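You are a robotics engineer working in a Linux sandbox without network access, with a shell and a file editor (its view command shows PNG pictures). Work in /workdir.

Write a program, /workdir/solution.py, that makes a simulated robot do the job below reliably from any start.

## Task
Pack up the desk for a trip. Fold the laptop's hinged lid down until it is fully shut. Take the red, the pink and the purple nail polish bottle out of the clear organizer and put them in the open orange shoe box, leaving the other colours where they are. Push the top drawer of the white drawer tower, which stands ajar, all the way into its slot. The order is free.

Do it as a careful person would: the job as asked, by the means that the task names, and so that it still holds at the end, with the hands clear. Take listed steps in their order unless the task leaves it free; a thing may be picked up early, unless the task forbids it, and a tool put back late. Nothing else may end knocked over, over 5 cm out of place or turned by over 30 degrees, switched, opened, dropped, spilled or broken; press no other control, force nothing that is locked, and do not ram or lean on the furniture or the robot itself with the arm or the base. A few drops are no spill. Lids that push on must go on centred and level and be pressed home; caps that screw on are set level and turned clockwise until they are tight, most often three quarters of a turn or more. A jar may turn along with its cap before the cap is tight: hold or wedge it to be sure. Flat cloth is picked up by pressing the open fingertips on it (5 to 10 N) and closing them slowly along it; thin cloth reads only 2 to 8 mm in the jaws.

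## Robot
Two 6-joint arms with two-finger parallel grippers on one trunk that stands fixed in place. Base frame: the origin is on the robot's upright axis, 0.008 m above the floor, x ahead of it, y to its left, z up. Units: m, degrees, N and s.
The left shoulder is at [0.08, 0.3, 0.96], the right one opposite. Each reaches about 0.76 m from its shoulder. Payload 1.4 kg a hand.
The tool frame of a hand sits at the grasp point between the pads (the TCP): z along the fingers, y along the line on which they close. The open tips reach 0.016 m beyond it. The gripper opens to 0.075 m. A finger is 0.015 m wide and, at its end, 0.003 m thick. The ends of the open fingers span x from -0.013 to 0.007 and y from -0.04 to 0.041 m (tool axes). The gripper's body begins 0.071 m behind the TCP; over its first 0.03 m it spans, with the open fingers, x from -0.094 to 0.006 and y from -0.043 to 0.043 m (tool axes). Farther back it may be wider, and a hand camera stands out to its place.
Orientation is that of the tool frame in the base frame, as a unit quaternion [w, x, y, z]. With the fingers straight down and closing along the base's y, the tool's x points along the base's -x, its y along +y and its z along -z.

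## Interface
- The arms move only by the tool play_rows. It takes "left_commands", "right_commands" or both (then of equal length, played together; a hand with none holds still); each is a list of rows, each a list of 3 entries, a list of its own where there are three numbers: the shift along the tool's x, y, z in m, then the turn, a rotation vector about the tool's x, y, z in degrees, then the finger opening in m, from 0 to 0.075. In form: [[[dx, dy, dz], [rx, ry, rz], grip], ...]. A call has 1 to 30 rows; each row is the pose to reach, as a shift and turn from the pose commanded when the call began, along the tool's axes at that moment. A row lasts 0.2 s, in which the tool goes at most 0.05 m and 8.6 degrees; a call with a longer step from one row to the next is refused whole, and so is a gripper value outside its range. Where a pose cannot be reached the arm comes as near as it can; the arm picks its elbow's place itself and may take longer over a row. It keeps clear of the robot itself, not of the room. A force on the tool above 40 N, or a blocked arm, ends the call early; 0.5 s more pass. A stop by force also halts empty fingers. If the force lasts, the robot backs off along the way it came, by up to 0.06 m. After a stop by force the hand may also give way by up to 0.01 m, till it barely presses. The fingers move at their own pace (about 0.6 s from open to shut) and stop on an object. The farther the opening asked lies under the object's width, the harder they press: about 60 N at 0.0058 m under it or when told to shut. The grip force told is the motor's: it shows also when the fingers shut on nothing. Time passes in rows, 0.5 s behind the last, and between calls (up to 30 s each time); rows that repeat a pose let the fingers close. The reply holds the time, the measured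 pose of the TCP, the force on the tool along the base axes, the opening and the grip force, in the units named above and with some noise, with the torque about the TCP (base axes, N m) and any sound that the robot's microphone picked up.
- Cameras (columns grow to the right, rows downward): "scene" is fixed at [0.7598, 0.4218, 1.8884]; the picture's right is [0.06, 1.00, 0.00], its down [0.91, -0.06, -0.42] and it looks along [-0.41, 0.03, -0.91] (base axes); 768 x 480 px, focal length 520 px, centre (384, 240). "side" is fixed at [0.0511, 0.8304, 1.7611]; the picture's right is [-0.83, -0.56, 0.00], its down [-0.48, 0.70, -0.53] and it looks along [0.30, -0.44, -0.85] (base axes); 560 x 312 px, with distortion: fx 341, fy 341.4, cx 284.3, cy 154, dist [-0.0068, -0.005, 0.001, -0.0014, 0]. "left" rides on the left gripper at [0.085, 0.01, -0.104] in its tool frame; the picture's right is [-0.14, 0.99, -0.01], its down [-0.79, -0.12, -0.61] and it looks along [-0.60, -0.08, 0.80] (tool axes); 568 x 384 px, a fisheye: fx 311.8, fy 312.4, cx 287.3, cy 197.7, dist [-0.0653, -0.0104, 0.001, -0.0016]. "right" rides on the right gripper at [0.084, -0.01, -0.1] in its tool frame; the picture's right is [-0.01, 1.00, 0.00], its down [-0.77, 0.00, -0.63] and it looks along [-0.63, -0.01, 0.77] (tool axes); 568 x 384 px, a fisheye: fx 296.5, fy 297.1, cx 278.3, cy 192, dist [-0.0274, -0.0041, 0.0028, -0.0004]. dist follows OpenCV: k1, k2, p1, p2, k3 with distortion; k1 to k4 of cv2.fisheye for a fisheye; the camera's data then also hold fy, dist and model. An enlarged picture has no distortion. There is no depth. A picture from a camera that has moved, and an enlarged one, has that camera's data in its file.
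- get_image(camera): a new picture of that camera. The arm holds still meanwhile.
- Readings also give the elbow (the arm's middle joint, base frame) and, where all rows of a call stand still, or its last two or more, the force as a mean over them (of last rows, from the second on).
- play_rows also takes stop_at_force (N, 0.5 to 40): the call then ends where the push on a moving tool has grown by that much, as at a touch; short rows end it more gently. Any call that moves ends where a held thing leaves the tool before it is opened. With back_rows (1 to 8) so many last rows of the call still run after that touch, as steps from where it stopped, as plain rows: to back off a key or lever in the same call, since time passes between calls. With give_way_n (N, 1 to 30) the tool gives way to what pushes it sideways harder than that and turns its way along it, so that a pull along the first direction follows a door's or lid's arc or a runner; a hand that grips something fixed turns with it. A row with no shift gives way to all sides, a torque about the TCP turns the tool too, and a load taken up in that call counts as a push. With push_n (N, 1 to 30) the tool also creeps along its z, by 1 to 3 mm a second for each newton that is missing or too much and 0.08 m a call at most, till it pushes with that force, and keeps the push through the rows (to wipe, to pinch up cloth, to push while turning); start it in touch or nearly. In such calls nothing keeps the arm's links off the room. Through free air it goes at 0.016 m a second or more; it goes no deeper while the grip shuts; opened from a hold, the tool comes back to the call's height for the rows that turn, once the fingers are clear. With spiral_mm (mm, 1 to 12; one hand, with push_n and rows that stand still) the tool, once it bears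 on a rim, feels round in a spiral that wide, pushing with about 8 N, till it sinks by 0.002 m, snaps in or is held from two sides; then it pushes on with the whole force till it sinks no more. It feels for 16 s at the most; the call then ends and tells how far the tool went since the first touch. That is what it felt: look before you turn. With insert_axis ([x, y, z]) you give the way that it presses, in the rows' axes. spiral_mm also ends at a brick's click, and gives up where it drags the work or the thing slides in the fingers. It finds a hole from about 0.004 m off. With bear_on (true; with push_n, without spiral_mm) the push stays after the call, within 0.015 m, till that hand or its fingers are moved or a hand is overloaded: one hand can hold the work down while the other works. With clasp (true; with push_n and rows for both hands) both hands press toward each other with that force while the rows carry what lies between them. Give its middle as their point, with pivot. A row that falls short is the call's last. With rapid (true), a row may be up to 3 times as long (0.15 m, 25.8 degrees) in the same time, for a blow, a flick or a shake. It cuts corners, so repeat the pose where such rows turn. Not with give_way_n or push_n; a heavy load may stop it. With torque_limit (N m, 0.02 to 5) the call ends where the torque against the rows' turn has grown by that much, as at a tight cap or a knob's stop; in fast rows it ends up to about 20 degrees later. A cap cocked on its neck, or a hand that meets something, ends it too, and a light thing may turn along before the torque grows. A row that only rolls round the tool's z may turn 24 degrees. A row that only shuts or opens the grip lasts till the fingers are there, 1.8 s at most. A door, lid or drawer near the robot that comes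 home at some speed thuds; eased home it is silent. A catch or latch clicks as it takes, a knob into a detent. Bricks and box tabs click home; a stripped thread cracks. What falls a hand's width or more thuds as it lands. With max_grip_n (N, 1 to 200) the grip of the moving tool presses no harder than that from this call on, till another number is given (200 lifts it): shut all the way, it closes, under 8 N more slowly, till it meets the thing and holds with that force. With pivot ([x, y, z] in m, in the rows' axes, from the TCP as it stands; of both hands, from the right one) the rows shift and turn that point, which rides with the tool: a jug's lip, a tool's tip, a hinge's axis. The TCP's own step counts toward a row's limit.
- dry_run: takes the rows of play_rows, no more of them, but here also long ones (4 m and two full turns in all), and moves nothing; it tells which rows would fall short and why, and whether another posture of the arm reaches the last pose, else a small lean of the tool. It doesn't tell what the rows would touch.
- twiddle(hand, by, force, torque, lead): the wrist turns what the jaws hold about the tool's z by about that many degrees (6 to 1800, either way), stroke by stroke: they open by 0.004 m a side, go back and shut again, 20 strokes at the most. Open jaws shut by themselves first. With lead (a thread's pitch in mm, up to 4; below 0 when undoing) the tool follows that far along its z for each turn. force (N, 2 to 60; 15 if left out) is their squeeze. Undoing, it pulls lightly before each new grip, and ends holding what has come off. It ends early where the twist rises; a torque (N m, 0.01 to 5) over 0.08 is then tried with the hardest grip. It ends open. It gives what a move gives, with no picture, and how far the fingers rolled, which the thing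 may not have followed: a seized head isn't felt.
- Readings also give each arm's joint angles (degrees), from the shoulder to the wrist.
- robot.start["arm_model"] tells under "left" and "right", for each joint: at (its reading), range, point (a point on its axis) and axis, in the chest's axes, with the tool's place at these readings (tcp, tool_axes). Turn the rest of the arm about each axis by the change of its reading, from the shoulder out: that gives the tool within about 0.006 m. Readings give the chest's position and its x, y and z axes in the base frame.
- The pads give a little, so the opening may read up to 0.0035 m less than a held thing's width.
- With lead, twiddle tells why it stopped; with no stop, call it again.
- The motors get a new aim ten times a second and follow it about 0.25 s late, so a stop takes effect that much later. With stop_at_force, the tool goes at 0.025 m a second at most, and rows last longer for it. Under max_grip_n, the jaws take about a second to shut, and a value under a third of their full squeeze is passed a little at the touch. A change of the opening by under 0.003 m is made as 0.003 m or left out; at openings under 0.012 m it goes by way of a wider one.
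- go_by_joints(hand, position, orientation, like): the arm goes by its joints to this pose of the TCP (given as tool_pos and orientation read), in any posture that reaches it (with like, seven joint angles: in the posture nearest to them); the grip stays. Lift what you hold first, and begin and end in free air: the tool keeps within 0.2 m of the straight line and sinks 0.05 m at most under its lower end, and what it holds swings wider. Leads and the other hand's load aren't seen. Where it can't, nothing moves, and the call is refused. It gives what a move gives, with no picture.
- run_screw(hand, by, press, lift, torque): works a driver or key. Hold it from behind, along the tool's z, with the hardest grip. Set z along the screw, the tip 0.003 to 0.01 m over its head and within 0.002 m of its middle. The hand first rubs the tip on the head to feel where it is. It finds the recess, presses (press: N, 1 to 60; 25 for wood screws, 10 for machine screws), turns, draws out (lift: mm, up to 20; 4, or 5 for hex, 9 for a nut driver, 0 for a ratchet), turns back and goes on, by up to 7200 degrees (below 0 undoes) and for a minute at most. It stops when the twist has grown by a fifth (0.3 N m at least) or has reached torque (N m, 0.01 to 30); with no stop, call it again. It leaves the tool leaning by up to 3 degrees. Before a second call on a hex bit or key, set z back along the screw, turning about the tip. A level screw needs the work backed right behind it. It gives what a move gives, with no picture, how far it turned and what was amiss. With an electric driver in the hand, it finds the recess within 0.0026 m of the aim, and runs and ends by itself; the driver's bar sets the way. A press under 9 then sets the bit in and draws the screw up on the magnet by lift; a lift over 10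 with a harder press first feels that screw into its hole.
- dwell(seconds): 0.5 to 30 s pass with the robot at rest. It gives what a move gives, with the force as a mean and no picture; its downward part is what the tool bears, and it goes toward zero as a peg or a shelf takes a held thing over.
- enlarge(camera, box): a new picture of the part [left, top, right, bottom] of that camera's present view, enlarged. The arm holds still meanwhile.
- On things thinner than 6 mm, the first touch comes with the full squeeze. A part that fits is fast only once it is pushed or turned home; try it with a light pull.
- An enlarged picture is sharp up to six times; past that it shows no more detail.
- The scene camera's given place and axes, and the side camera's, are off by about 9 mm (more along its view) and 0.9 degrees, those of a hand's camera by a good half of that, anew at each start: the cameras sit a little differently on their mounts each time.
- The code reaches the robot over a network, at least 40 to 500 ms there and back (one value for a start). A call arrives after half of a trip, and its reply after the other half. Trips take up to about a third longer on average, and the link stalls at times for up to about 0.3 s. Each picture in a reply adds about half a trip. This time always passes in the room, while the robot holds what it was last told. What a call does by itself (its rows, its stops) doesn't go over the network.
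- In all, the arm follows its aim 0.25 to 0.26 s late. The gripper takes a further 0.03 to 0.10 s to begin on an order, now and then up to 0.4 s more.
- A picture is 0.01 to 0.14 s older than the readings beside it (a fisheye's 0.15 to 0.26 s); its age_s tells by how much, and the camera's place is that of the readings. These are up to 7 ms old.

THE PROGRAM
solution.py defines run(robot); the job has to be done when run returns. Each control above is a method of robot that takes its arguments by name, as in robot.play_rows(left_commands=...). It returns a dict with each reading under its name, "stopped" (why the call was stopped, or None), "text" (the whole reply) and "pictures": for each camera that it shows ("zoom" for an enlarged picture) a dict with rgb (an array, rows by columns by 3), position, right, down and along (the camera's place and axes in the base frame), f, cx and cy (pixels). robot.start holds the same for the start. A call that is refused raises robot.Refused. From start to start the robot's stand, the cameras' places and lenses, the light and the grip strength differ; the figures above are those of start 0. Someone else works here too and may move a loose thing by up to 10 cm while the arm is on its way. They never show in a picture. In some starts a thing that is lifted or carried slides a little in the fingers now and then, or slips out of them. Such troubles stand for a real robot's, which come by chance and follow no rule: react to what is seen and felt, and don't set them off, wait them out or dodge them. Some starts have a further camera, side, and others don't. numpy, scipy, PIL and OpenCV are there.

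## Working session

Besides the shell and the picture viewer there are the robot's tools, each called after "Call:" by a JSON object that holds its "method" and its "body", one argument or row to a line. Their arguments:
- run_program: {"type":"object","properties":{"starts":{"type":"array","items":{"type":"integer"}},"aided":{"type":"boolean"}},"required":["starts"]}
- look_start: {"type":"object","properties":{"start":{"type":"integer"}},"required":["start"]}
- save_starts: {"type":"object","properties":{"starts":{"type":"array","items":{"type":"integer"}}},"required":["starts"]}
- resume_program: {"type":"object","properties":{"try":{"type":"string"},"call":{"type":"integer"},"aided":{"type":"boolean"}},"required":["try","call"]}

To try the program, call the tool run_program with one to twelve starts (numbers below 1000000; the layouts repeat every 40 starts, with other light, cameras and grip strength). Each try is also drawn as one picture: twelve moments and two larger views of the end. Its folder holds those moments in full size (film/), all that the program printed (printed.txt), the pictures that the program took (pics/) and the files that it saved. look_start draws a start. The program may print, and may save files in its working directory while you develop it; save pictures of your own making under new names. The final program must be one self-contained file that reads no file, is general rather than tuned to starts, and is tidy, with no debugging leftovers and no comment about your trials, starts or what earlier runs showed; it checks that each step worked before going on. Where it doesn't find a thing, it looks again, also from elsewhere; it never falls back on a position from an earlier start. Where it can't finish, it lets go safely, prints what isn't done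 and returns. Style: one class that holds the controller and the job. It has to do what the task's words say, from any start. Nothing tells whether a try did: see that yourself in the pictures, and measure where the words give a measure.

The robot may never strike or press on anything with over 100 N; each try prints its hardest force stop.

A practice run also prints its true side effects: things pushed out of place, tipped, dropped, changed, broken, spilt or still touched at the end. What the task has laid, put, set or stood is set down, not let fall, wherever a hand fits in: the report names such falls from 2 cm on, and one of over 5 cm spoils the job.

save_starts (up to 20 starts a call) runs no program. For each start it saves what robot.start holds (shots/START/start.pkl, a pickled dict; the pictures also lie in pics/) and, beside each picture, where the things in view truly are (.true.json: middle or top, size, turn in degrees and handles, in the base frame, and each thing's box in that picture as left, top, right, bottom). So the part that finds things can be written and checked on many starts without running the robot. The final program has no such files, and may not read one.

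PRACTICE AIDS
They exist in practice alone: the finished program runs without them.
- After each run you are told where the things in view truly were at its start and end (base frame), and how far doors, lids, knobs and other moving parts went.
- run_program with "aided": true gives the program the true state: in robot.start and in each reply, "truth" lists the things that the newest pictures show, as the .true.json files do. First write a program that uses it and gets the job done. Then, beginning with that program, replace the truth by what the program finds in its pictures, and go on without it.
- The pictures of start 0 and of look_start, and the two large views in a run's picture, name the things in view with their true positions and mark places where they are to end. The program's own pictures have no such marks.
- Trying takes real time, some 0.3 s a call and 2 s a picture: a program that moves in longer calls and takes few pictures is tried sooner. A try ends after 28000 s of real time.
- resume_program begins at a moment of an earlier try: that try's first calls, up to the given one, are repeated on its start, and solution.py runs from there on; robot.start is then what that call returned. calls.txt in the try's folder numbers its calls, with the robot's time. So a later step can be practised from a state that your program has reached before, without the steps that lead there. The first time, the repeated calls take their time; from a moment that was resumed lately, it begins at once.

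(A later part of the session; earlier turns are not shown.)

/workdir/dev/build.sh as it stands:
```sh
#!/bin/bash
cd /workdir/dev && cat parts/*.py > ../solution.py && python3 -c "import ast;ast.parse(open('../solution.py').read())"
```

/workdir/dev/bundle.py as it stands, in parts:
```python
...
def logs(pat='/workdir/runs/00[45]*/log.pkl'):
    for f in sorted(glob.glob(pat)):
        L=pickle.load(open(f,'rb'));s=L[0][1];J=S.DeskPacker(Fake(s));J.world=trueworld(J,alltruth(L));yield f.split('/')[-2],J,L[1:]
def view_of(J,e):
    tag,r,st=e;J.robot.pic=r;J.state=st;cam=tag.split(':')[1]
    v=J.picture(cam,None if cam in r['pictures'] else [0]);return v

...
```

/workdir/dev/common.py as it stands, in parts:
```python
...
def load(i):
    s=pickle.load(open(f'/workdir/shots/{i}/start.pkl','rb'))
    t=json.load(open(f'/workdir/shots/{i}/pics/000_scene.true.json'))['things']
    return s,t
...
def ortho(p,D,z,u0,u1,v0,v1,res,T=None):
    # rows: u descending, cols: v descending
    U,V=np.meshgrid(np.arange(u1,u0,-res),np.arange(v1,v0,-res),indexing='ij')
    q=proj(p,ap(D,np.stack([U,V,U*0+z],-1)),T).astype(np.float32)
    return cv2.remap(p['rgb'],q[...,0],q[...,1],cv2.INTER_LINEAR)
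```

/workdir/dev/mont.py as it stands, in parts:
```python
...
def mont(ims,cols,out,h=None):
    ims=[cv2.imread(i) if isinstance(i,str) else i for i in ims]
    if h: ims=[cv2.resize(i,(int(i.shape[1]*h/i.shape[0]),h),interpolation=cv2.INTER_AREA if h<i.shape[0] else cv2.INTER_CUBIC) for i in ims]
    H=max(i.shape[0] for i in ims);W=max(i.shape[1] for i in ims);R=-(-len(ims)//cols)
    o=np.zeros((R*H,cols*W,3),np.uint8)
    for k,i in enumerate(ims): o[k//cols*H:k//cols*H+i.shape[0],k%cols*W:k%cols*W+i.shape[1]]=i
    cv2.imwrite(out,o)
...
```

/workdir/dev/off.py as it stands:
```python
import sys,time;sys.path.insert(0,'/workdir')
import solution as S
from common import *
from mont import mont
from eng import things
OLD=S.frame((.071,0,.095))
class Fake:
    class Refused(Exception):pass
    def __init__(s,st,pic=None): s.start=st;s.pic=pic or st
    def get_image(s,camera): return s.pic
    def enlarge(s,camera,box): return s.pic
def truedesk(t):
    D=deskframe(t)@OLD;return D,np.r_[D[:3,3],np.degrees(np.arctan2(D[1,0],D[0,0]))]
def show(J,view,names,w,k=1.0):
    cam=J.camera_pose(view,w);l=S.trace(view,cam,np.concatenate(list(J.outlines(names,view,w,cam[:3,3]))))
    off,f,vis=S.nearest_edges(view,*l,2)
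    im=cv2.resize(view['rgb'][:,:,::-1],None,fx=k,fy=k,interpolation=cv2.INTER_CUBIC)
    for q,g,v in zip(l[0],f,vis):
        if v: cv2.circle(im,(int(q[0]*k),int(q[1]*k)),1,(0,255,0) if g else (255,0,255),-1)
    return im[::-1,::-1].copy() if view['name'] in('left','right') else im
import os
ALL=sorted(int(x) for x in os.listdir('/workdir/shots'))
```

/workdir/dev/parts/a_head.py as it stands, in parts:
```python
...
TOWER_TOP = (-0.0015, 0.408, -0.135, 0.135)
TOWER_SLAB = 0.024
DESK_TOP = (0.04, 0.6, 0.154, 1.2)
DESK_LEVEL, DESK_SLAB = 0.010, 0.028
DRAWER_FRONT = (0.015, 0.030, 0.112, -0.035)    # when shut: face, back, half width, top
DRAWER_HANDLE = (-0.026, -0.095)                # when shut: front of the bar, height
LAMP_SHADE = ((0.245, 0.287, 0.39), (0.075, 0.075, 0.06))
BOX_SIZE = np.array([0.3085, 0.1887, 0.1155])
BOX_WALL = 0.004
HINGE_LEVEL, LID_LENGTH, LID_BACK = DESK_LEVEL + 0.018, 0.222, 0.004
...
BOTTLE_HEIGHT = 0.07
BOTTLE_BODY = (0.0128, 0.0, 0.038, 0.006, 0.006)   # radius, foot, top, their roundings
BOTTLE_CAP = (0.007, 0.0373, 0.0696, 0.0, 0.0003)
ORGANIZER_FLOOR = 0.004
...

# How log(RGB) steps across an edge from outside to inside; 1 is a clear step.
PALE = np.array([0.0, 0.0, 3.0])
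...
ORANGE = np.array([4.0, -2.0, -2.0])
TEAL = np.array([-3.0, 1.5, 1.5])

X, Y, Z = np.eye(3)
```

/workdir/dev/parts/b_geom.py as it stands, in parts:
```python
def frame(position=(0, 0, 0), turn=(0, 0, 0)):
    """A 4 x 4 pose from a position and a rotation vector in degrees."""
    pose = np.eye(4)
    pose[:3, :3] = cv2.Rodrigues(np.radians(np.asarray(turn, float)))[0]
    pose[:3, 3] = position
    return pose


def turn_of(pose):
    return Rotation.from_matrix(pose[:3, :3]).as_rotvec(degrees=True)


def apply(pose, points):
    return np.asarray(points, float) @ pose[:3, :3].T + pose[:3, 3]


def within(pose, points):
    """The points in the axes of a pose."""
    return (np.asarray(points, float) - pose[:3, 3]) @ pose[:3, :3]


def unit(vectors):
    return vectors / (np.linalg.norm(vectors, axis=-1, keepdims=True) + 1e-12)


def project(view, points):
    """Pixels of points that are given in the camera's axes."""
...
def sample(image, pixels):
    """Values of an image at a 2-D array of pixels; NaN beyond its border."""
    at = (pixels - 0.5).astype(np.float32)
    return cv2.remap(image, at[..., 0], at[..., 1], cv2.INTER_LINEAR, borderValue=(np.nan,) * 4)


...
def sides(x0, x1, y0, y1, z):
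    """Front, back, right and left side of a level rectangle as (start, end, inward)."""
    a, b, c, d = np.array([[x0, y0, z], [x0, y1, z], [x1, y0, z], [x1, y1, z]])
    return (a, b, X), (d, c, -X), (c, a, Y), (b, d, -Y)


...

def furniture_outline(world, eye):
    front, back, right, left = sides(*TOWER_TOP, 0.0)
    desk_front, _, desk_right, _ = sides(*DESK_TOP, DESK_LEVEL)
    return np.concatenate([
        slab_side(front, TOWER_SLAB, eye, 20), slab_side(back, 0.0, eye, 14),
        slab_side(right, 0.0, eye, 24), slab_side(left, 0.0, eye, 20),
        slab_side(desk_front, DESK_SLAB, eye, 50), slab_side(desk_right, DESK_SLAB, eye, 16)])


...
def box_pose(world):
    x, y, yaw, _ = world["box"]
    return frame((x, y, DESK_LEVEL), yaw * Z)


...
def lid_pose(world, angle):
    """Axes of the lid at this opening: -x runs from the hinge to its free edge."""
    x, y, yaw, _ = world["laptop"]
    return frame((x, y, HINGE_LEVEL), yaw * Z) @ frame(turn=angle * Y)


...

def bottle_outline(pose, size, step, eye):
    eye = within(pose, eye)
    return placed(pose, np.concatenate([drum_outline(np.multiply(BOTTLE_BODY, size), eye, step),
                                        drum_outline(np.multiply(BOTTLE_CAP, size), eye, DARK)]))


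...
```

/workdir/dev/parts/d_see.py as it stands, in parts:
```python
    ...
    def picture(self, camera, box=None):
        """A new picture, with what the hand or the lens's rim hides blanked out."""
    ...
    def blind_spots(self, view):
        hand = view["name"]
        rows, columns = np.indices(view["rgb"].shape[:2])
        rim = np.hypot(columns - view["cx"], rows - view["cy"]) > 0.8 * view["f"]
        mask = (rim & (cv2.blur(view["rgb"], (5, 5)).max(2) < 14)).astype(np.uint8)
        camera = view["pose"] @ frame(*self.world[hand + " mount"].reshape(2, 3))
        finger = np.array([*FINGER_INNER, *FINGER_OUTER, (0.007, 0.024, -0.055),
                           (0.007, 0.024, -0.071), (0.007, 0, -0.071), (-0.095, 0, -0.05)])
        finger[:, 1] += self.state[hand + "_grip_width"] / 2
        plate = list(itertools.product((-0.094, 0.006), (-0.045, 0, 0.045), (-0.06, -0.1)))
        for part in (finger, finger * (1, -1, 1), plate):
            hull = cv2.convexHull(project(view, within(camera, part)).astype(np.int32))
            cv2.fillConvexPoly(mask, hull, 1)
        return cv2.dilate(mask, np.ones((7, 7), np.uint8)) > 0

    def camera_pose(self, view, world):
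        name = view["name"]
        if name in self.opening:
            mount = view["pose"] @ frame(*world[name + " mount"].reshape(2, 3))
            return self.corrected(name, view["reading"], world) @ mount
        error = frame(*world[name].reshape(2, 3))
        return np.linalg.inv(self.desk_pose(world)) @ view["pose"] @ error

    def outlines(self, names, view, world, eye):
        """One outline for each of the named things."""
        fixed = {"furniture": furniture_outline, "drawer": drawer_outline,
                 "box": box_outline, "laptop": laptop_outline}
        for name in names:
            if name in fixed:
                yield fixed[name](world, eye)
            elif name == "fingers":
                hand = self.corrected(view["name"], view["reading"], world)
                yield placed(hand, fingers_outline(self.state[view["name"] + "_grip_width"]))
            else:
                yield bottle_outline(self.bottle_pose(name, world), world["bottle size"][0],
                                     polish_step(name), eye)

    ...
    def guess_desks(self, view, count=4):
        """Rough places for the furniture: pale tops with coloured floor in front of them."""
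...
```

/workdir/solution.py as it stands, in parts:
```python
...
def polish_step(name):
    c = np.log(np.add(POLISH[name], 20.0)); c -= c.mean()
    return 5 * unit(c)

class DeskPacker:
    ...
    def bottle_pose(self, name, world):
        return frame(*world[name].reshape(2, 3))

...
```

```bash
cd /workdir/dev; python3 - <<'EOF'
from bundle import *
ims=[]
for i in (0,7,12):
    s,t=load(i);o=ortho(s['pictures']['scene'],np.eye(4),0.9,-.25,.3,-.55,.55,.002)[:,:,::-1].copy()
    for y in np.arange(-.5,.51,.1): cv2.line(o,(int((.55-y)/.002),0),(int((.55-y)/.002),275),(0,255,255),1)
    for x in np.arange(-.2,.21,.1): cv2.line(o,(0,int((.3-x)/.002)),(550,int((.3-x)/.002)),(0,255,255),1)
    ims.append(o)
mont(ims,3,'m.png')
EOF
```

```text
(no output)
```

View /workdir/dev/m.png

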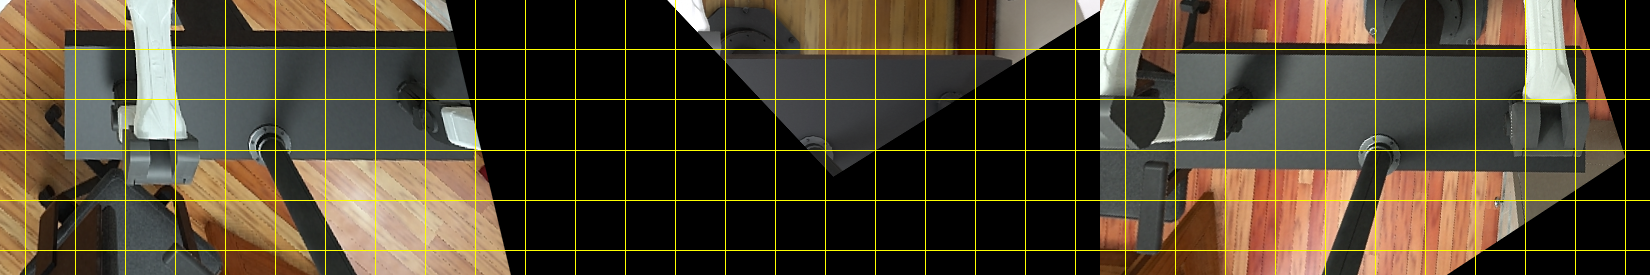

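```bash
cd /workdir/dev; python3 - <<'EOF'
s=open('parts/a_head.py').read()
s=s.replace('''LAMP_SHADE = ((0.245, 0.287, 0.39), (0.075, 0.075, 0.06))
''','''LAMP_SHADE = (0.24, 0.287, 0.345, 0.07)         # middle, lower rim, radius
''')
a=s.index('FINGER_INNER');b=s.index('# How log')
fing=s[a:b].rstrip()+'\n'
s=s[:a]+'''
# The robot: places in the base frame, the hand's parts in the tool frame.
SHOULDERS = {"left": (0.06, 0.3, 0.96), "right": (0.06, -0.3, 0.96)}
PARK_HEADINGS = {"left": -30, "right": -15}
PLATFORM = (-0.03, 0.19, -0.41, 0.41, 0.84, 0.895)
UPPER_ARM, FOREARM, WRIST_LINK = 0.264, 0.2523, 0.074
WRIST = (-0.0435, 0.0, -0.1665)
'''+fing+'''FINGERTIP = (0.006, 0.0, 0.016)
PAD = (-0.001, 0.0, 0.005)
KNUCKLE = (-0.034, 0.0, -0.008)
# Chains of balls: first and last ball (x, y, z, radius), and their number.
FINGER_BALLS = (((0.003, 0.002, 0.013, 0.003), (0.003, 0.004, -0.012, 0.004), 4),
                ((0.001, 0.006, -0.024, 0.006), (-0.004, 0.011, -0.055, 0.011), 3),
                ((-0.007, 0.002, 0.012, 0.003), (-0.085, 0.01, -0.058, 0.011), 6))
HAND_BALLS = (((-0.005, -0.036, -0.08, 0.011), (-0.005, 0.036, -0.08, 0.011), 4),
              ((-0.083, -0.036, -0.08, 0.011), (-0.083, 0.036, -0.08, 0.011), 3),
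              ((-0.044, 0, -0.11, 0.034), (-0.044, 0, -0.17, 0.034), 2),
              ((-0.075, 0, -0.185, 0.038), (-0.11, 0, -0.185, 0.038), 2),
              ((0, 0, -0.122, 0.007), (0.07, 0, -0.122, 0.007), 7),
              ((0.09, -0.008, -0.115, 0.017), (0.09, 0.008, -0.115, 0.017), 2))
WIDE, CAP_OPENING, SHUT = 0.075, 0.034, 0.0

'''+s[b:]
s=s.replace('''TEAL = np.array([-3.0, 1.5, 1.5])
''','''TEAL = np.array([-3.0, 1.5, 1.5])
# The polishes in log(RGB): hue and its tolerance (degrees), least and most saturation.
POLISH = {"red": (0, 16, 0.3, 2.0), "pink": (-27, 17, 0.15, 0.6), "purple": (-85, 27, 0.12, 1.0)}
CHROMA = np.array([[2, -1, -1], [0, 3 ** 0.5, -3 ** 0.5]]) / 6 ** 0.5
''')
open('parts/a_head.py','w').write(s)
s=open('parts/b_geom.py').read()
s=s.replace('''def bottle_outline(pose, size, step, eye):
    eye = within(pose, eye)
''','''def bottle_pose(world, name):
    return frame(*world[name].reshape(2, 3))


def bottle_outline(world, eye, name):
    pose, size, hue = bottle_pose(world, name), world["bottle size"][0], np.radians(POLISH[name][0])
    eye, step = within(pose, eye), 6 * np.array([np.cos(hue), np.sin(hue)]) @ CHROMA
''')
open('parts/b_geom.py','w').write(s)
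s=open('parts/d_see.py').read()
s=s.replace('''                yield bottle_outline(self.bottle_pose(name, world), world["bottle size"][0],
                                     polish_step(name), eye)''','''                yield bottle_outline(world, eye, name)''')
open('parts/d_see.py','w').write(s)
EOF
cat > parts/b_kin.py <<'EOF'

# A stance is a pose of the tool as (x, y, z, yaw, pitch, lean). At zero the fingers point
# down and close along y; pitch swings them forward, lean tips the line they close on.

def poses_of(stances):
    stances = np.reshape(stances, (-1, 6))
    angles = stances[:, [3, 5, 4]] * (1, 1, -1) + (0, 0, 180)
    poses = np.tile(np.eye(4), (len(stances), 1, 1))
    poses[:, :3, :3] = Rotation.from_euler("ZXY", angles, degrees=True).as_matrix()
    poses[:, :3, 3] = stances[:, :3]
    return poses


def stance_of(pose):
    yaw, lean, swing = Rotation.from_matrix(pose[:3, :3]).as_euler("ZXY", degrees=True)
    return np.array([*pose[:3, 3], yaw, -swing % 360 - 180, lean])


def stances_at(places, yaws, pitches, part=(0, 0, 0), leans=(0,)):
    """Every stance that brings a part of the hand to one of the places."""
    stances = np.array([[*place, *angles] for place, *angles
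                        in itertools.product(places, yaws, pitches, leans)], float)
    stances[:, :3] -= poses_of(stances)[:, :3, :3] @ part
    return stances


def moved(stances, shift):
    return stances + np.array([*shift, 0, 0, 0])


def balls_of(chains):
    return np.concatenate([np.linspace(*chain) for chain in chains])


def block(x0, x1, y0, y1, z0, z1, pose=np.eye(4), rounding=0.0):
    """An obstacle: a cuboid in the axes of a pose, grown all round by the rounding."""
    low, high = np.array([x0, y0, z0]), np.array([x1, y1, z1])
    return pose @ frame((low + high) / 2), (high - low) / 2, rounding


def distance_to(obstacle, points):
    pose, half, rounding = obstacle
    beyond = np.abs(within(pose, points.reshape(-1, 3))) - half
    deepest = np.maximum(np.maximum(beyond[:, 0], beyond[:, 1]), beyond[:, 2])
    outside = np.sqrt(np.maximum(beyond, 0) ** 2 @ np.ones(3))
    return (outside + np.minimum(deepest, 0) - rounding).reshape(points.shape[:-1])


def arm_posture(shoulder, tools):
    """For tool poses in the base frame: points along the forearm, and the room (m) that is
    left to full stretch and to the wrist's limits."""
    wrist = tools[:, :3, :3] @ WRIST + tools[:, :3, 3]
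    out = unit((wrist - shoulder) * (1, 1, 0))

    def angle_of(vectors):
        return np.pi - np.arctan2((vectors * out).sum(1), -vectors[:, 2])

    def toward(angle):
        return out * np.sin(angle)[:, None] + Z * np.cos(angle)[:, None]

    hand_angle = angle_of(tools[:, :3, 2])
    joint = wrist - WRIST_LINK * toward(hand_angle)
    span = joint - shoulder - 0.02 * out
    reach = np.linalg.norm(span, axis=1)
    bend = (FOREARM ** 2 + reach ** 2 - UPPER_ARM ** 2) / (2 * FOREARM * reach)
    forearm_angle = angle_of(span) + np.arccos(bend.clip(-1, 1))
    flex = np.degrees(hand_angle - forearm_angle) - 13.7
    roll = np.arccos((tools[:, :3, 0] * toward(hand_angle + np.pi / 2)).sum(1).clip(-1, 1))
    room = [UPPER_ARM + FOREARM - 0.003 - reach, ((wrist - shoulder) * out).sum(1) - 0.1,
            (88 - np.abs(flex)) * 0.002, (90 - np.degrees(roll)) * 0.001]
    forearm = [joint - length * toward(forearm_angle) for length in (0, 0.08, 0.16, FOREARM)]
    return np.stack(forearm, axis=1), np.stack(room, axis=1)


def crowding(gaps):
    """A cost that grows as gaps shrink below a comfortable 25 mm."""
    return (np.maximum(1 - gaps / 0.025, 0) ** 3).sum(1)


def resampled(marks, effort, count):
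    """So many points along a polyline, evenly spaced by the effort of its legs."""
    done = np.concatenate([[0], np.cumsum(effort + 1e-9)])
    return np.column_stack([np.interp(np.linspace(0, done[-1], count), done, column)
                            for column in np.transpose(marks)])


def effort_of(marks):
    """Length of each leg between shift-and-turn marks, with a degree counting 4 mm."""
    legs = np.diff(marks, axis=0).reshape(-1, 2, 3)
    return (np.linalg.norm(legs, axis=2) * (1, 0.004)).max(1)

EOF
cat > parts/c_ctl.py <<'EOF'

class DeskPacker:
    """The controller and the job. A step that does not work raises RuntimeError."""

    def __init__(self, robot):
        self.robot, self.state = robot, robot.start
        self.opening = {"left": WIDE, "right": WIDE}
        # What is known: the cameras' and hands' errors here, the things once they are seen.
        self.world = {key: np.zeros(6) for key in
                      ("scene", "side", "left", "right", "left mount", "right mount")}
        self.world.update({"desk": np.zeros(4), "bottle size": np.ones(1)})
        self.mount_quality = {"left": 0.0, "right": 0.0}
        self.located = set()
        self.bystanders = []
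        self.held = {}

    # ------------------------------------------------------------------ moving

    def reading(self, hand):
        turn = Rotation.from_quat(np.roll(self.state[hand + "_orientation"], -1))
        return frame(self.state[hand + "_tool_pos"], turn.as_rotvec(degrees=True))

    def desk_pose(self, world):
        return frame(world["desk"][:3], world["desk"][3] * Z)

    def corrected(self, hand, reading, world):
        """Where a hand truly is at a reading of its motors."""
        shift, turn = world[hand].reshape(2, 3)
        return frame(shift) @ np.linalg.inv(self.desk_pose(world)) @ reading @ frame(turn=turn)

    def as_read(self, hand, poses):
        shift, turn = self.world[hand].reshape(2, 3)
        return self.desk_pose(self.world) @ frame(-shift) @ poses @ frame(turn=-turn)

    def pose(self, hand):
        return self.corrected(hand, self.reading(hand), self.world)

    def stance(self, hand):
        return stance_of(self.pose(hand))

    def force(self, hand):
        return self.state[hand + "_wrist_force"] @ self.desk_pose(self.world)[:3, :3]

    def play(self, hand, steps, **options):
        rows = [[step[:3], step[3:], self.opening[hand]] for step in np.array(steps).tolist()]
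        self.state = self.robot.play_rows(**{hand + "_commands": rows}, **options)
        if self.state["stopped"] and "stop_at_force" not in options:
            raise RuntimeError(f"the {hand} arm was stopped: {self.state['stopped']}")

    def grip(self, hand, opening):
        if opening != self.opening[hand]:
            self.opening[hand] = opening
            self.play(hand, np.zeros((2, 6)), max_grip_n=40)

    def follow(self, hand, stances, pace=0.025, **options):
        """Move through stances in straight lines, by pace (m) a row."""
        steps = np.linalg.inv(self.reading(hand)) @ self.as_read(hand, poses_of(stances))
        marks = [np.zeros(6)] + [[*step[:3, 3], *turn_of(step)] for step in steps]
        effort = effort_of(marks)
        rows = resampled(marks, effort, int(effort.sum() / pace) + 2)
        poses = [frame(row[:3], row[3:]) for row in (*rows, rows[-1])]
        for first in range(0, len(poses) - 1, 30):
            steps = np.linalg.inv(poses[first]) @ poses[first + 1:first + 31]
            self.play(hand, [[*step[:3, 3], *turn_of(step)] for step in steps], **options)
            if self.state["stopped"]:
                break

    def settle(self, hand, stance, tolerance=0.002):
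        """Work off what friction and sag have left between the hand and a stance."""
        for _ in range(4):
            miss = self.stance(hand) - stance
            if np.linalg.norm(miss[:3]) < tolerance and np.abs(miss[3:]).max() < 2.5:
                break
            self.follow(hand, stance + 0.2 * miss, pace=0.01)

    def obstacles(self, hand, ignore):
        world = self.world
        x, y, rim, radius = LAMP_SHADE
        other = self.pose("left" if hand == "right" else "right")
        yield block(*PLATFORM, np.linalg.inv(self.desk_pose(world)), 0.01)
        yield block(-0.1, 0.08, -0.02, 0.02, -0.25, -0.02, other, 0.05)
        yield block(x, x + 0.3, y, y, rim + 0.05, 1.0, rounding=radius + 0.015)
        yield block(*TOWER_TOP, -TOWER_SLAB, 0)
        yield block(DRAWER_FRONT[0], *TOWER_TOP[1:], -0.7, -TOWER_SLAB)
        yield block(*DESK_TOP, -0.1, DESK_LEVEL)
        yield block(DRAWER_HANDLE[0] - world["drawer"][0] + 0.1 * ("drawer" in ignore), 0.2,
                    -DRAWER_FRONT[2], DRAWER_FRONT[2], -0.16, DRAWER_FRONT[3])
        length, width, height = BOX_SIZE * world["box"][3] * (0.5, 0.5, 1)
        for start, end, inward in sides(-length, length, -width, width, 0):
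            corners = np.sort([start, end + BOX_WALL * inward + height * Z], axis=0)
            yield block(*corners.T.ravel(), box_pose(world))
        if "laptop" in world and "laptop" not in ignore:
            for angle in (0, world["laptop"][3]):
                yield block(-LID_LENGTH, 0, -0.165, 0.165, -0.01, LID_BACK, lid_pose(world, angle))
        carried = [name for name, _ in self.held.values()]
        bottles = [bottle_pose(world, name) for name in POLISH
                   if name in world and name not in (*ignore, *carried)]
        for pose in bottles + [frame(place) for place in self.bystanders]:
            for radius, foot, top, *_ in np.array([BOTTLE_BODY, BOTTLE_CAP]) * world["bottle size"]:
                yield block(0, 0, 0, 0, foot + radius, top - 0.6 * radius, pose, radius)

    def gaps(self, hand, stances, opening=None, ignore=(), loaded=False):
        """For each stance: the gap to every obstacle, and the room left in the joints."""
        poses = poses_of(stances)
        finger = balls_of(FINGER_BALLS)
        finger[:, 1] += (self.state[hand + "_grip_width"] if opening is None else opening) / 2
        balls = [finger, finger * (1, -1, 1, 1), balls_of(HAND_BALLS)]
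        if loaded:
            heights = np.array([[0.008], [0.028]]) * Z
            balls.append(np.insert(apply(self.held[hand][1], heights), 3, 0.016, axis=1))
        balls = np.concatenate(balls)
        forearm, room = arm_posture(SHOULDERS[hand], self.as_read(hand, poses))
        centres = np.concatenate([balls[:, :3] @ poses[:, :3, :3].mT + poses[:, None, :3, 3],
                                  within(self.desk_pose(self.world), forearm)], axis=1)
        radii = np.concatenate([balls[:, 3], np.full(forearm.shape[1], 0.04)])
        gaps = [(distance_to(obstacle, centres) - radii).min(1)
                for obstacle in self.obstacles(hand, ignore)]
        return np.column_stack([*gaps, room])

    def rate(self, hand, stances, shifts=(), **hand_state):
        """Cost and least gap of each stance, together with its shifted companions."""
        gaps = np.hstack([self.gaps(hand, moved(stances, shift), **hand_state)
                          for shift in (0 * Z, *shifts)])
        return crowding(gaps), gaps.min(1)

    def choose(self, hand, stances, dislike=0.0, **options):
        """The roomiest of these stances, allowing for a dislike of some."""
        cost, _ = self.rate(hand, stances, **options)
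        return stances[np.argmin(cost + dislike)]

    def route(self, hand, goal):
        """A way to a stance: an arch, relaxed like a rubber band that obstacles push on."""
        start, units = self.stance(hand), np.array([1, 1, 1, 200, 200, 200]) * 0.01
        span = np.linalg.norm((goal - start)[:2])
        ends = np.array([start, goal])
        ends[:, 2] = np.maximum(ends[:, 2], np.minimum(0.23, ends[:, 2].max() + 1.5 * span))
        marks = [start, *ends, goal]
        effort = effort_of(marks)
        path = resampled(marks, effort, int(effort.sum() / 0.018) + 3) / units
        count = len(path) - 2
        tension = 0.05 * (2 * np.eye(count) - np.eye(count, k=1) - np.eye(count, k=-1))
        probes = np.vstack([np.zeros(6), 0.02 * np.eye(6)])[:, None]
        for stride in np.geomspace(0.8, 0.1, 40):
            gaps = self.gaps(hand, (path[1:-1] + probes) * units, loaded=hand in self.held)
            cost = crowding(gaps).reshape(len(probes), count)
            push = (cost[0] - cost[1:]).T / 0.02 + 0.05 * np.diff(path, 2, axis=0)
            along = unit(path[2:] - path[:-2])
            push -= along * (push * along).sum(1, keepdims=True)
            step = np.linalg.solve(8 * tension + 0.15 * np.eye(count), push)
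            path[1:-1] += step / np.maximum(np.linalg.norm(step, axis=1, keepdims=True) / stride, 1)
            path = resampled(path, np.linalg.norm(np.diff(path, axis=0), axis=1), len(path))
        gaps = self.gaps(hand, path * units, loaded=hand in self.held)
        if (gaps.min(0) < np.minimum(gaps[[0, -1]].min(0), 0) - 0.004).any():
            raise RuntimeError(f"there is no clear way for the {hand} hand")
        return path[1:] * units

    def go(self, hand, goal, tolerance=0.01):
        self.follow(hand, self.route(hand, goal), pace=0.018 if hand in self.held else 0.025)
        self.settle(hand, goal, tolerance)

    def parked(self, hand, heading):
        """A stance close to the shoulder, at a heading in the base frame."""
        pose = frame(SHOULDERS[hand], heading * Z) @ poses_of([0.26, 0, 0.07, 0, 25, 0])[0]
        return stance_of(self.corrected(hand, pose, self.world))

    def tuck_in(self, hand):
        """Park a hand while nothing is known: draw it in first, then swing it round."""
        x, y, _ = self.reading(hand)[:3, 3] - SHOULDERS[hand]
        headings = np.linspace(np.degrees(np.arctan2(y, x)), PARK_HEADINGS[hand], 8)
        self.follow(hand, [self.parked(hand, heading) for heading in headings])

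    def park(self, hand):
        goal = self.parked(hand, PARK_HEADINGS[hand])
        if np.linalg.norm((self.stance(hand) - goal)[:3]) > 0.04:
            self.go(hand, goal, 0.03)

    def bearing(self, hand, place):
        """The yaw at which an arm reaches straight out to a place."""
        x, y, _ = place - within(self.desk_pose(self.world), SHOULDERS[hand])
        return np.degrees(np.arctan2(y, x))

EOF
python3 -c "import numpy;print(numpy.__version__)"; ./build.sh
cat > t_kin.py <<'EOF'
from bundle import *
for n,J,L in logs():
    E=[]
    for e in L:
        st=e[2];J.state=st
        for h in('left','right'):
            f,room=S.arm_posture(S.SHOULDERS[h],J.reading(h)[None]);q=st[h+'_joint angles']
            E.append(np.r_[np.linalg.norm(f[0,-1]-st[h+'_elbow']),88-room[0,2]/.002-abs(q[4]),90-room[0,3]/.001-abs(q[6])])
    print(np.abs(E).max(0),np.median(np.abs(E),0))
EOF
python3 t_kin.py
```

```text
2.3.5
[0.0014 0.2012 0.1816] [0.001  0.0503 0.0298]
[0.0066 1.2895 0.1233] [0.0005 0.083  0.0326]
[0.0026 0.4328 0.1103] [0.001  0.1541 0.0782]
[0.0016 0.1896 0.1428] [0.001  0.0443 0.0351]
[0.0013 0.1796 0.1036] [0.0011 0.0673 0.0558]
```

```bash
cd /workdir/dev; cat > parts/e_find.py <<'EOF'
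    def adopt(self, fits, name, least):
        """Take over the best of some fits if enough of the thing's edges matched."""
        world, shares = max(fits, key=lambda fit: fit[1][name], default=(None, {name: 0}))
        if shares[name] >= least:
            self.world = world
        return shares[name] >= least

    def find_desk(self, view):
        name = view["name"]
        if "drawer" in self.world:
            fits = [self.fit(view, ["furniture"], {name: (0.008, 0.008, 0.012, 0.7, 0.7, 0.7)})]
            return self.adopt(fits, "furniture", 0.5)
        doubts = {"desk": (0.025, 0.025, 0.01, 3), name: (0, 0, 0, 0.5, 0.5, 0.5)}
        fits = [self.fit(view, ["furniture"], doubts, world={**self.world, "desk": guess})
                for guess in self.guess_desks(view)]
        if not self.adopt(fits, "furniture", 0.6):
            return False
        fits = [self.fit(view, ["drawer"], {"drawer": (0.01,)}, False,
                         {**self.world, "drawer": np.array([out])}) for out in np.arange(0.03, 0.15, 0.015)]
        return self.adopt(fits, "drawer", 0)

    def find_box(self, view):
        if "box" in self.world:
            fits = [self.fit(view, ["box"], {"box": (0.003, 0.003, 0.5, 0.003)}, False)]
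            if self.adopt(fits, "box", 0.7):
                return True
            fits.append(self.fit(view, ["box"], {"box": (0.05, 0.05, 10, 0.003)}))
            return self.adopt(fits, "box", 0.45)
        fits = [self.fit(view, ["box"], {"box": (0.06, 0.06, 8, 0.05)},
                         world={**self.world, "box": np.array([0.25, y, 0, 1])})
                for y in np.arange(DESK_TOP[2] + 0.12, DESK_TOP[3], 0.15)]
        return self.adopt(fits, "box", 0.45)

    def in_box(self, place):
        inside = np.abs(within(box_pose(self.world), place)) / (BOX_SIZE * self.world["box"][3])
        return (inside[..., :2] < 0.5).all(-1)

    def ground(self, place):
        """Height of what a bottle at this place rests on."""
        if self.in_box(place):
            return DESK_LEVEL + BOX_WALL
        if place[1] > DESK_TOP[2]:
            return DESK_LEVEL
        near = any(np.linalg.norm((place - other)[:2]) < 0.07 for other in self.bystanders)
        return ORGANIZER_FLOOR * near

    def plan_view(self, view, image, level):
        """An image as it lies on a level plane over the tower and the desk, and its grid."""
        x, y = np.meshgrid(np.arange(-0.06, 0.6, 0.002), np.arange(-0.18, 0.74, 0.002))
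        grid = np.dstack([x, y, np.full_like(x, level)])
        pixels = project(view, within(self.camera_pose(view, self.world), grid))
        return np.nan_to_num(sample(image.astype(np.float32), pixels)), grid

    def find_bottle(self, view, name):
        """Look for a bottle, standing or lying, around each patch of its colour."""
        colour = polish_mask(view, name)
        plan, grid = self.plan_view(view, colour, 0.022)
        patches = cv2.GaussianBlur(plan, (0, 0), 4) - 1.5 * cv2.GaussianBlur(plan, (0, 0), 14)
        known = any(other in self.world for other in POLISH)
        fits = []
        for place in peaks(patches, grid, 0.12, 3):
            for pose, doubt in resting_poses(place * (1, 1, 0) + self.ground(place) * Z):
                doubts = {name: doubt, "bottle size": (0.015 if known else 0.05,)}
                world, shares = self.fit(view, [name], doubts, not pose[3:].any(),
                                         {**self.world, name: pose})
                fits.append((world, {name: shares[name] * self.likeness(view, world, name, colour)}))
        return self.adopt(fits, name, 0.3)

    def likeness(self, view, world, name, colour):
        """How well a fitted bottle is filled: its body by the colour, its cap by black."""
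        camera = np.linalg.inv(bottle_pose(world, name)) @ self.camera_pose(view, world)
        dark = cap_mask(view)
        filled = []
        for shape, mask in ((BOTTLE_BODY, colour + 0.5 * dark * ~colour), (BOTTLE_CAP, dark)):
            radius, foot, top, *_ = np.multiply(shape, world["bottle size"])
            across = np.array([-0.5, 0, 0.5]) * radius
            points = list(itertools.product(across, across, np.linspace(foot, top, 7)[1:-1]))
            values = sample(mask.astype(np.float32), project(view, within(camera, [points])))
            filled.append(np.nan_to_num(values).mean())
        return np.prod(filled)

    def find_bystanders(self, view):
        """The other bottles on the tower, by their black caps."""
        dark = cap_mask(view)
        levels = ORGANIZER_FLOOR + np.linspace(*BOTTLE_CAP[1:3], 4) * self.world["bottle size"]
        plans, (grid, *_) = zip(*(self.plan_view(view, dark, level) for level in levels))
        plan = np.mean(plans, axis=0)
        caps = cv2.GaussianBlur(plan, (0, 0), 2) - cv2.GaussianBlur(plan, (0, 0), 10)
        caps *= distance_to(block(*TOWER_TOP, 0, 1), grid) < -0.01
        wanted = [apply(bottle_pose(self.world, name), BOTTLE_CAP[1] * Z)
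                  for name in POLISH if name in self.world]
        self.bystanders = [np.array([*place[:2], ORGANIZER_FLOOR]) for place in peaks(caps, grid, 0.4, 14)
                           if all(np.linalg.norm((place - cap)[:2]) > 0.022 for cap in wanted)]

    def close_up(self, view, corners):
        """An enlarged picture of the part of a view that holds these points."""
        pixels = project(view, within(self.camera_pose(view, self.world), corners))
        size = np.array(view["rgb"].shape[1::-1])
        low = np.clip(pixels.min(0), 0, size - 60)
        high = np.clip(pixels.max(0), low + 60, size)
        return self.picture(view["name"], np.concatenate([low, high]).astype(int).tolist())

    def overviews(self):
        """Pictures of the fixed cameras in which the furniture and the box were found."""
        for camera in ("scene", "side", "scene"):
            if camera in self.robot.start["pictures"]:
                view = self.picture(camera)
                if camera in self.located or self.find_desk(view):
                    self.located.add(camera)
                    if self.find_box(view):
                        yield view

    def survey(self, names):
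        """With the arms out of the way, find the box and the named bottles anew."""
        missing = None
        for view in self.overviews():
            corners = list(itertools.product(TOWER_TOP[:2], TOWER_TOP[2:], (0, BOTTLE_HEIGHT)))
            tower = self.close_up(view, corners)
            first, missing = missing is None, missing or names
            missing = [name for name in missing if not self.find_bottle(tower, name)]
            if first:
                self.find_bystanders(tower)
            if not missing:
                return
        if missing is None:
            raise RuntimeError("the desk and the shoe box were not found")
        for name in missing:
            self.world.pop(name, None)

    def look(self, hand, **things):
        """Find where a hand truly is by its camera; the things may shift within their doubts."""
        view = self.picture(hand)
        if self.opening[hand] == WIDE and self.mount_quality[hand] < 0.95:
            doubts = {hand + " mount": (0.004, 0.004, 0.008, 0.3, 0.3, 0.3)}
            fit = self.fit({**view, "log": view["whole"]}, ["fingers"], doubts)
            if self.adopt([fit], "fingers", max(0.7, self.mount_quality[hand])):
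                self.mount_quality[hand] = fit[1]["fingers"]
        doubt = (0.007, 1.5) if hand in self.located else (0.02, 3.5)
        names = ["furniture", "box", *things]
        world, shares = self.fit(view, names, {hand: np.repeat(doubt, 3), **things})
        if min(shares[name] for name in things or ["box"]) < 0.45:
            raise RuntimeError(f"the {hand} camera does not show what was expected")
        self.world = world
        self.located.add(hand)
        return view

EOF
cat >> parts/b_geom.py <<'EOF'

def balanced(view):
    """The picture's log(RGB) less that of its white surfaces."""
    pixels = view["log"][::4, ::4].reshape(-1, 3)
    pixels = pixels[pixels.max(1) < np.log(272)]
    pale = pixels.min(1) >= np.quantile(pixels.min(1), 0.8)
    return view["log"] - np.median(pixels[pale], axis=0)


def polish_mask(view, name):
    hue, tolerance, least, most = POLISH[name]
    tint = balanced(view) @ CHROMA.T @ (1, 1j) * np.exp(-1j * np.radians(hue))
    return (np.abs(np.angle(tint, deg=True)) < tolerance) & (least < abs(tint)) & (abs(tint) < most)


def cap_mask(view):
    shade = balanced(view)
    return (shade.max(2) < -0.75) & (np.ptp(shade, axis=2) < 0.3)


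def peaks(scores, grid, least, count):
    """The places of the highest scores, at least a bottle's width apart."""
    for _ in range(count):
        best = np.unravel_index(scores.argmax(), scores.shape)
        if scores[best] < least:
            break
        yield grid[best]
        scores = scores * (np.linalg.norm(grid - grid[best], axis=2) > 0.026)


def resting_poses(place):
    """Poses of a bottle whose body rests at a place, standing or lying, with their doubts."""
    yield np.array([*place, 0, 0, 0]), (0.006, 0.006, 0, 0, 0, 0)
    for heading in np.radians(np.arange(0, 360, 22.5)):
        axis = np.array([np.cos(heading), np.sin(heading), 0])
        foot = place + BOTTLE_BODY[0] * Z - BOTTLE_BODY[2] / 2 * axis
        yield np.array([*foot, 0, 90, np.degrees(heading)]), (0.006, 0.006, 0, 0, 0, 12)

EOF
python3 - <<'EOF'
s=open('parts/b_geom.py').read()
s=s.replace('''    return frame(*world[name].reshape(2, 3))
''','''    """A bottle's entry is its foot, then its tilt about x and y, then its heading."""
    foot, turn = world[name].reshape(2, 3)
    return frame(foot, turn * Z) @ frame(turn=turn * (1, 1, 0))
''')
open('parts/b_geom.py','w').write(s)
EOF
./build.sh
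cat > t_bot.py <<'EOF'
from bundle import *
ims=[]
_ad=S.DeskPacker.adopt
def ad(s,fits,name,least):
    if name in S.POLISH: print(name,'up',np.round([f[1][name] for f in fits[::17]],2),'lying',round(max([f[1][name] for k,f in enumerate(fits) if k%17],default=0),2),end=' | ')
    return _ad(s,fits,name,least)
S.DeskPacker.adopt=ad
for n,J,L in logs():
    T=J.world;v=view_of(J,L[0]);w,sh=J.fit(v,['furniture','box'],{'scene':[.008,.008,.012,.8,.8,.8]})
    for e in [e for e in L if e[0][:3] in('tow','org')][:1]+[e for e in L if e[0][:4]=='bot:'][1:4:2]:
        v=view_of(J,e);J.world=w;t0=time.time()
        if v['name']!='scene': J.world,sh=J.fit(v,['furniture','box'],{v['name']:[.02]*3+[3.5]*3})
        J.world={k:x for k,x in J.world.items() if k not in S.POLISH};J.world['bottle size']=np.ones(1)
        ok=[b for b in S.POLISH if J.find_bottle(v,b)]
        print('\n ',n,e[0],[((J.world[b]-T[b])[:2]*1e3).round(1) for b in ok],J.world['bottle size']-T['bottle size'],round(time.time()-t0,1))
        if v['name']=='scene': J.find_bystanders(v);print('  ',len(J.bystanders),np.array(J.bystanders)[:,:2].round(3).tolist())
EOF
python3 t_bot.py
```

```text
red up [0.49] lying 0.55 | pink up [0.7] lying 0.68 | purple up [0.76 0.15] lying 0.76 | 
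  004_start3 bot:left [array([-7. ,  3.9]), array([ 4.8, -1.7]), array([-4.5,  2.8])] [0.0026] 4.0
red up [0.6] lying 0.53 | pink up [0.78] lying 0.69 | purple up [0.76] lying 0.71 | 
  004_start3 bot:left [array([ 2.7, -1.2]), array([ 4.1, -2.9]), array([ 4.9, -4.5])] [-0.0084] 3.2
red up [0.49] lying 0.0 | pink up [0.57] lying 0.02 | purple up [0.56] lying 0.07 | 
  004_start9 org:scene [array([ 0.9, -0.4]), array([ 1. , -0.8]), array([ 0.9, -0.6])] [-0.066] 3.1
   5 [[0.22, -0.006], [0.218, 0.074], [0.222, -0.044], [0.22, 0.034], [0.176, -0.044]]
red up [0.62 0.36 0.  ] lying 0.56 | pink up [0.85 0.36] lying 0.57 | purple up [0.84 0.16] lying 0.77 | 
  004_start9 bot:right [array([2.8, 3.3]), array([-0.7,  1.9]), array([-1.5,  2.6])] [-0.0478] 6.9
red up [0.53 0.19 0.01] lying 0.55 | pink up [0.85 0.04] lying 0.57 | purple up [0.78 0.16] lying 0.77 | 
  004_start9 bot:right [array([-9.2, -3.2]), array([-2.6,  1.1]), array([-2.2,  1.9])] [-0.0163] 6.9
red up [0. 0. 0.] lying 0.03 | pink up [0.48] lying 0.11 | purple up [0.59] lying 0.12 | 
  005_start11 tower:scene [array([ 1.4, -0.7]), array([ 0.6, -0.7])] [-0.0171] 5.3
   8 [[0.21, -0.078], [0.16, -0.066], [0.212, -0.036], [0.214, 0.004], [0.164, 0.094], [0.22, 0.09], [0.216, 0.046], [0.164, -0.036]]
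red up [0.75 0.   0.  ] lying 0.65 | pink up [0.68 0.29] lying 0.7 | purple up [0.89 0.24] lying 0.85 | 
  005_start11 bot:right [array([-0.6,  1. ]), array([-6.4,  0.6]), array([-1.4,  1.4])] [-0.0392] 6.9
red up [0.72 0.   0.  ] lying 0.52 | pink up [0.85 0.26] lying 0.63 | purple up [0.88] lying 0.83 | 
  005_start11 bot:right [array([-1.4,  0.7]), array([-1.6,  0.5]), array([-2.4,  0.9])] [-0.0231] 5.9
red up [0.65 0.   0.03] lying 0.15 | pink up [0.76] lying 0.13 | purple up [0.72] lying 0.15 | 
  005_start20 tower:scene [array([ 1.8, -0.5]), array([ 0.9, -0.1]), array([ 1.5, -0.4])] [0.0346] 5.3
   8 [[0.232, 0.054], [0.228, -0.064], [0.234, 0.096], [0.23, 0.014], [0.228, -0.024], [0.18, -0.056], [0.396, 0.07], [0.184, -0.024]]
red up [0.62 0.   0.  ] lying 0.53 | pink up [0.8  0.06] lying 0.59 | purple up [0.83 0.31] lying 0.87 | 
  005_start20 bot:right [array([-0.6,  0.8]), array([-2.2, -0. ]), array([-10.5,   0. ])] [-0.0001] 7.4
red up [0.01 0.53 0.  ] lying 0.44 | pink up [0.8] lying 0.53 | purple up [0.6] lying 0.62 | 
  005_start20 bot:right [array([-1.,  0.]), array([-2.3, -0.5]), array([-12.4,  -3.1])] [0.0214] 5.3
red up [0. 0. 0.] lying 0.01 | pink up [0.   0.62 0.  ] lying 0.19 | purple up [0.53] lying 0.08 | 
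  005_start21 tower:scene [array([ 0.8, -0.6]), array([ 1.1, -0.2])] [0.0237] 7.6
   8 [[0.186, -0.076], [0.232, -0.076], [0.164, 0.062], [0.222, -0.006], [0.218, 0.03], [0.228, -0.04], [0.212, 0.068], [0.186, -0.048]]
red up [0.   0.35] lying 0.34 | pink up [0.58] lying 0.68 | purple up [0.36] lying 0.45 | 
  005_start21 bot:left [array([ 0.9, -1.2]), array([-6.6,  0.5]), array([-3.6,  3.2])] [-0.0149] 4.1
red up [0.41] lying 0.2 | pink up [0.54] lying 0.49 | purple up [0.5] lying 0.54 | 
  005_start21 bot:left [array([ 1.8, -1.2]), array([ 0.2, -0.7]), array([-5.2,  4.3])] [-0.0128] 3.2
```

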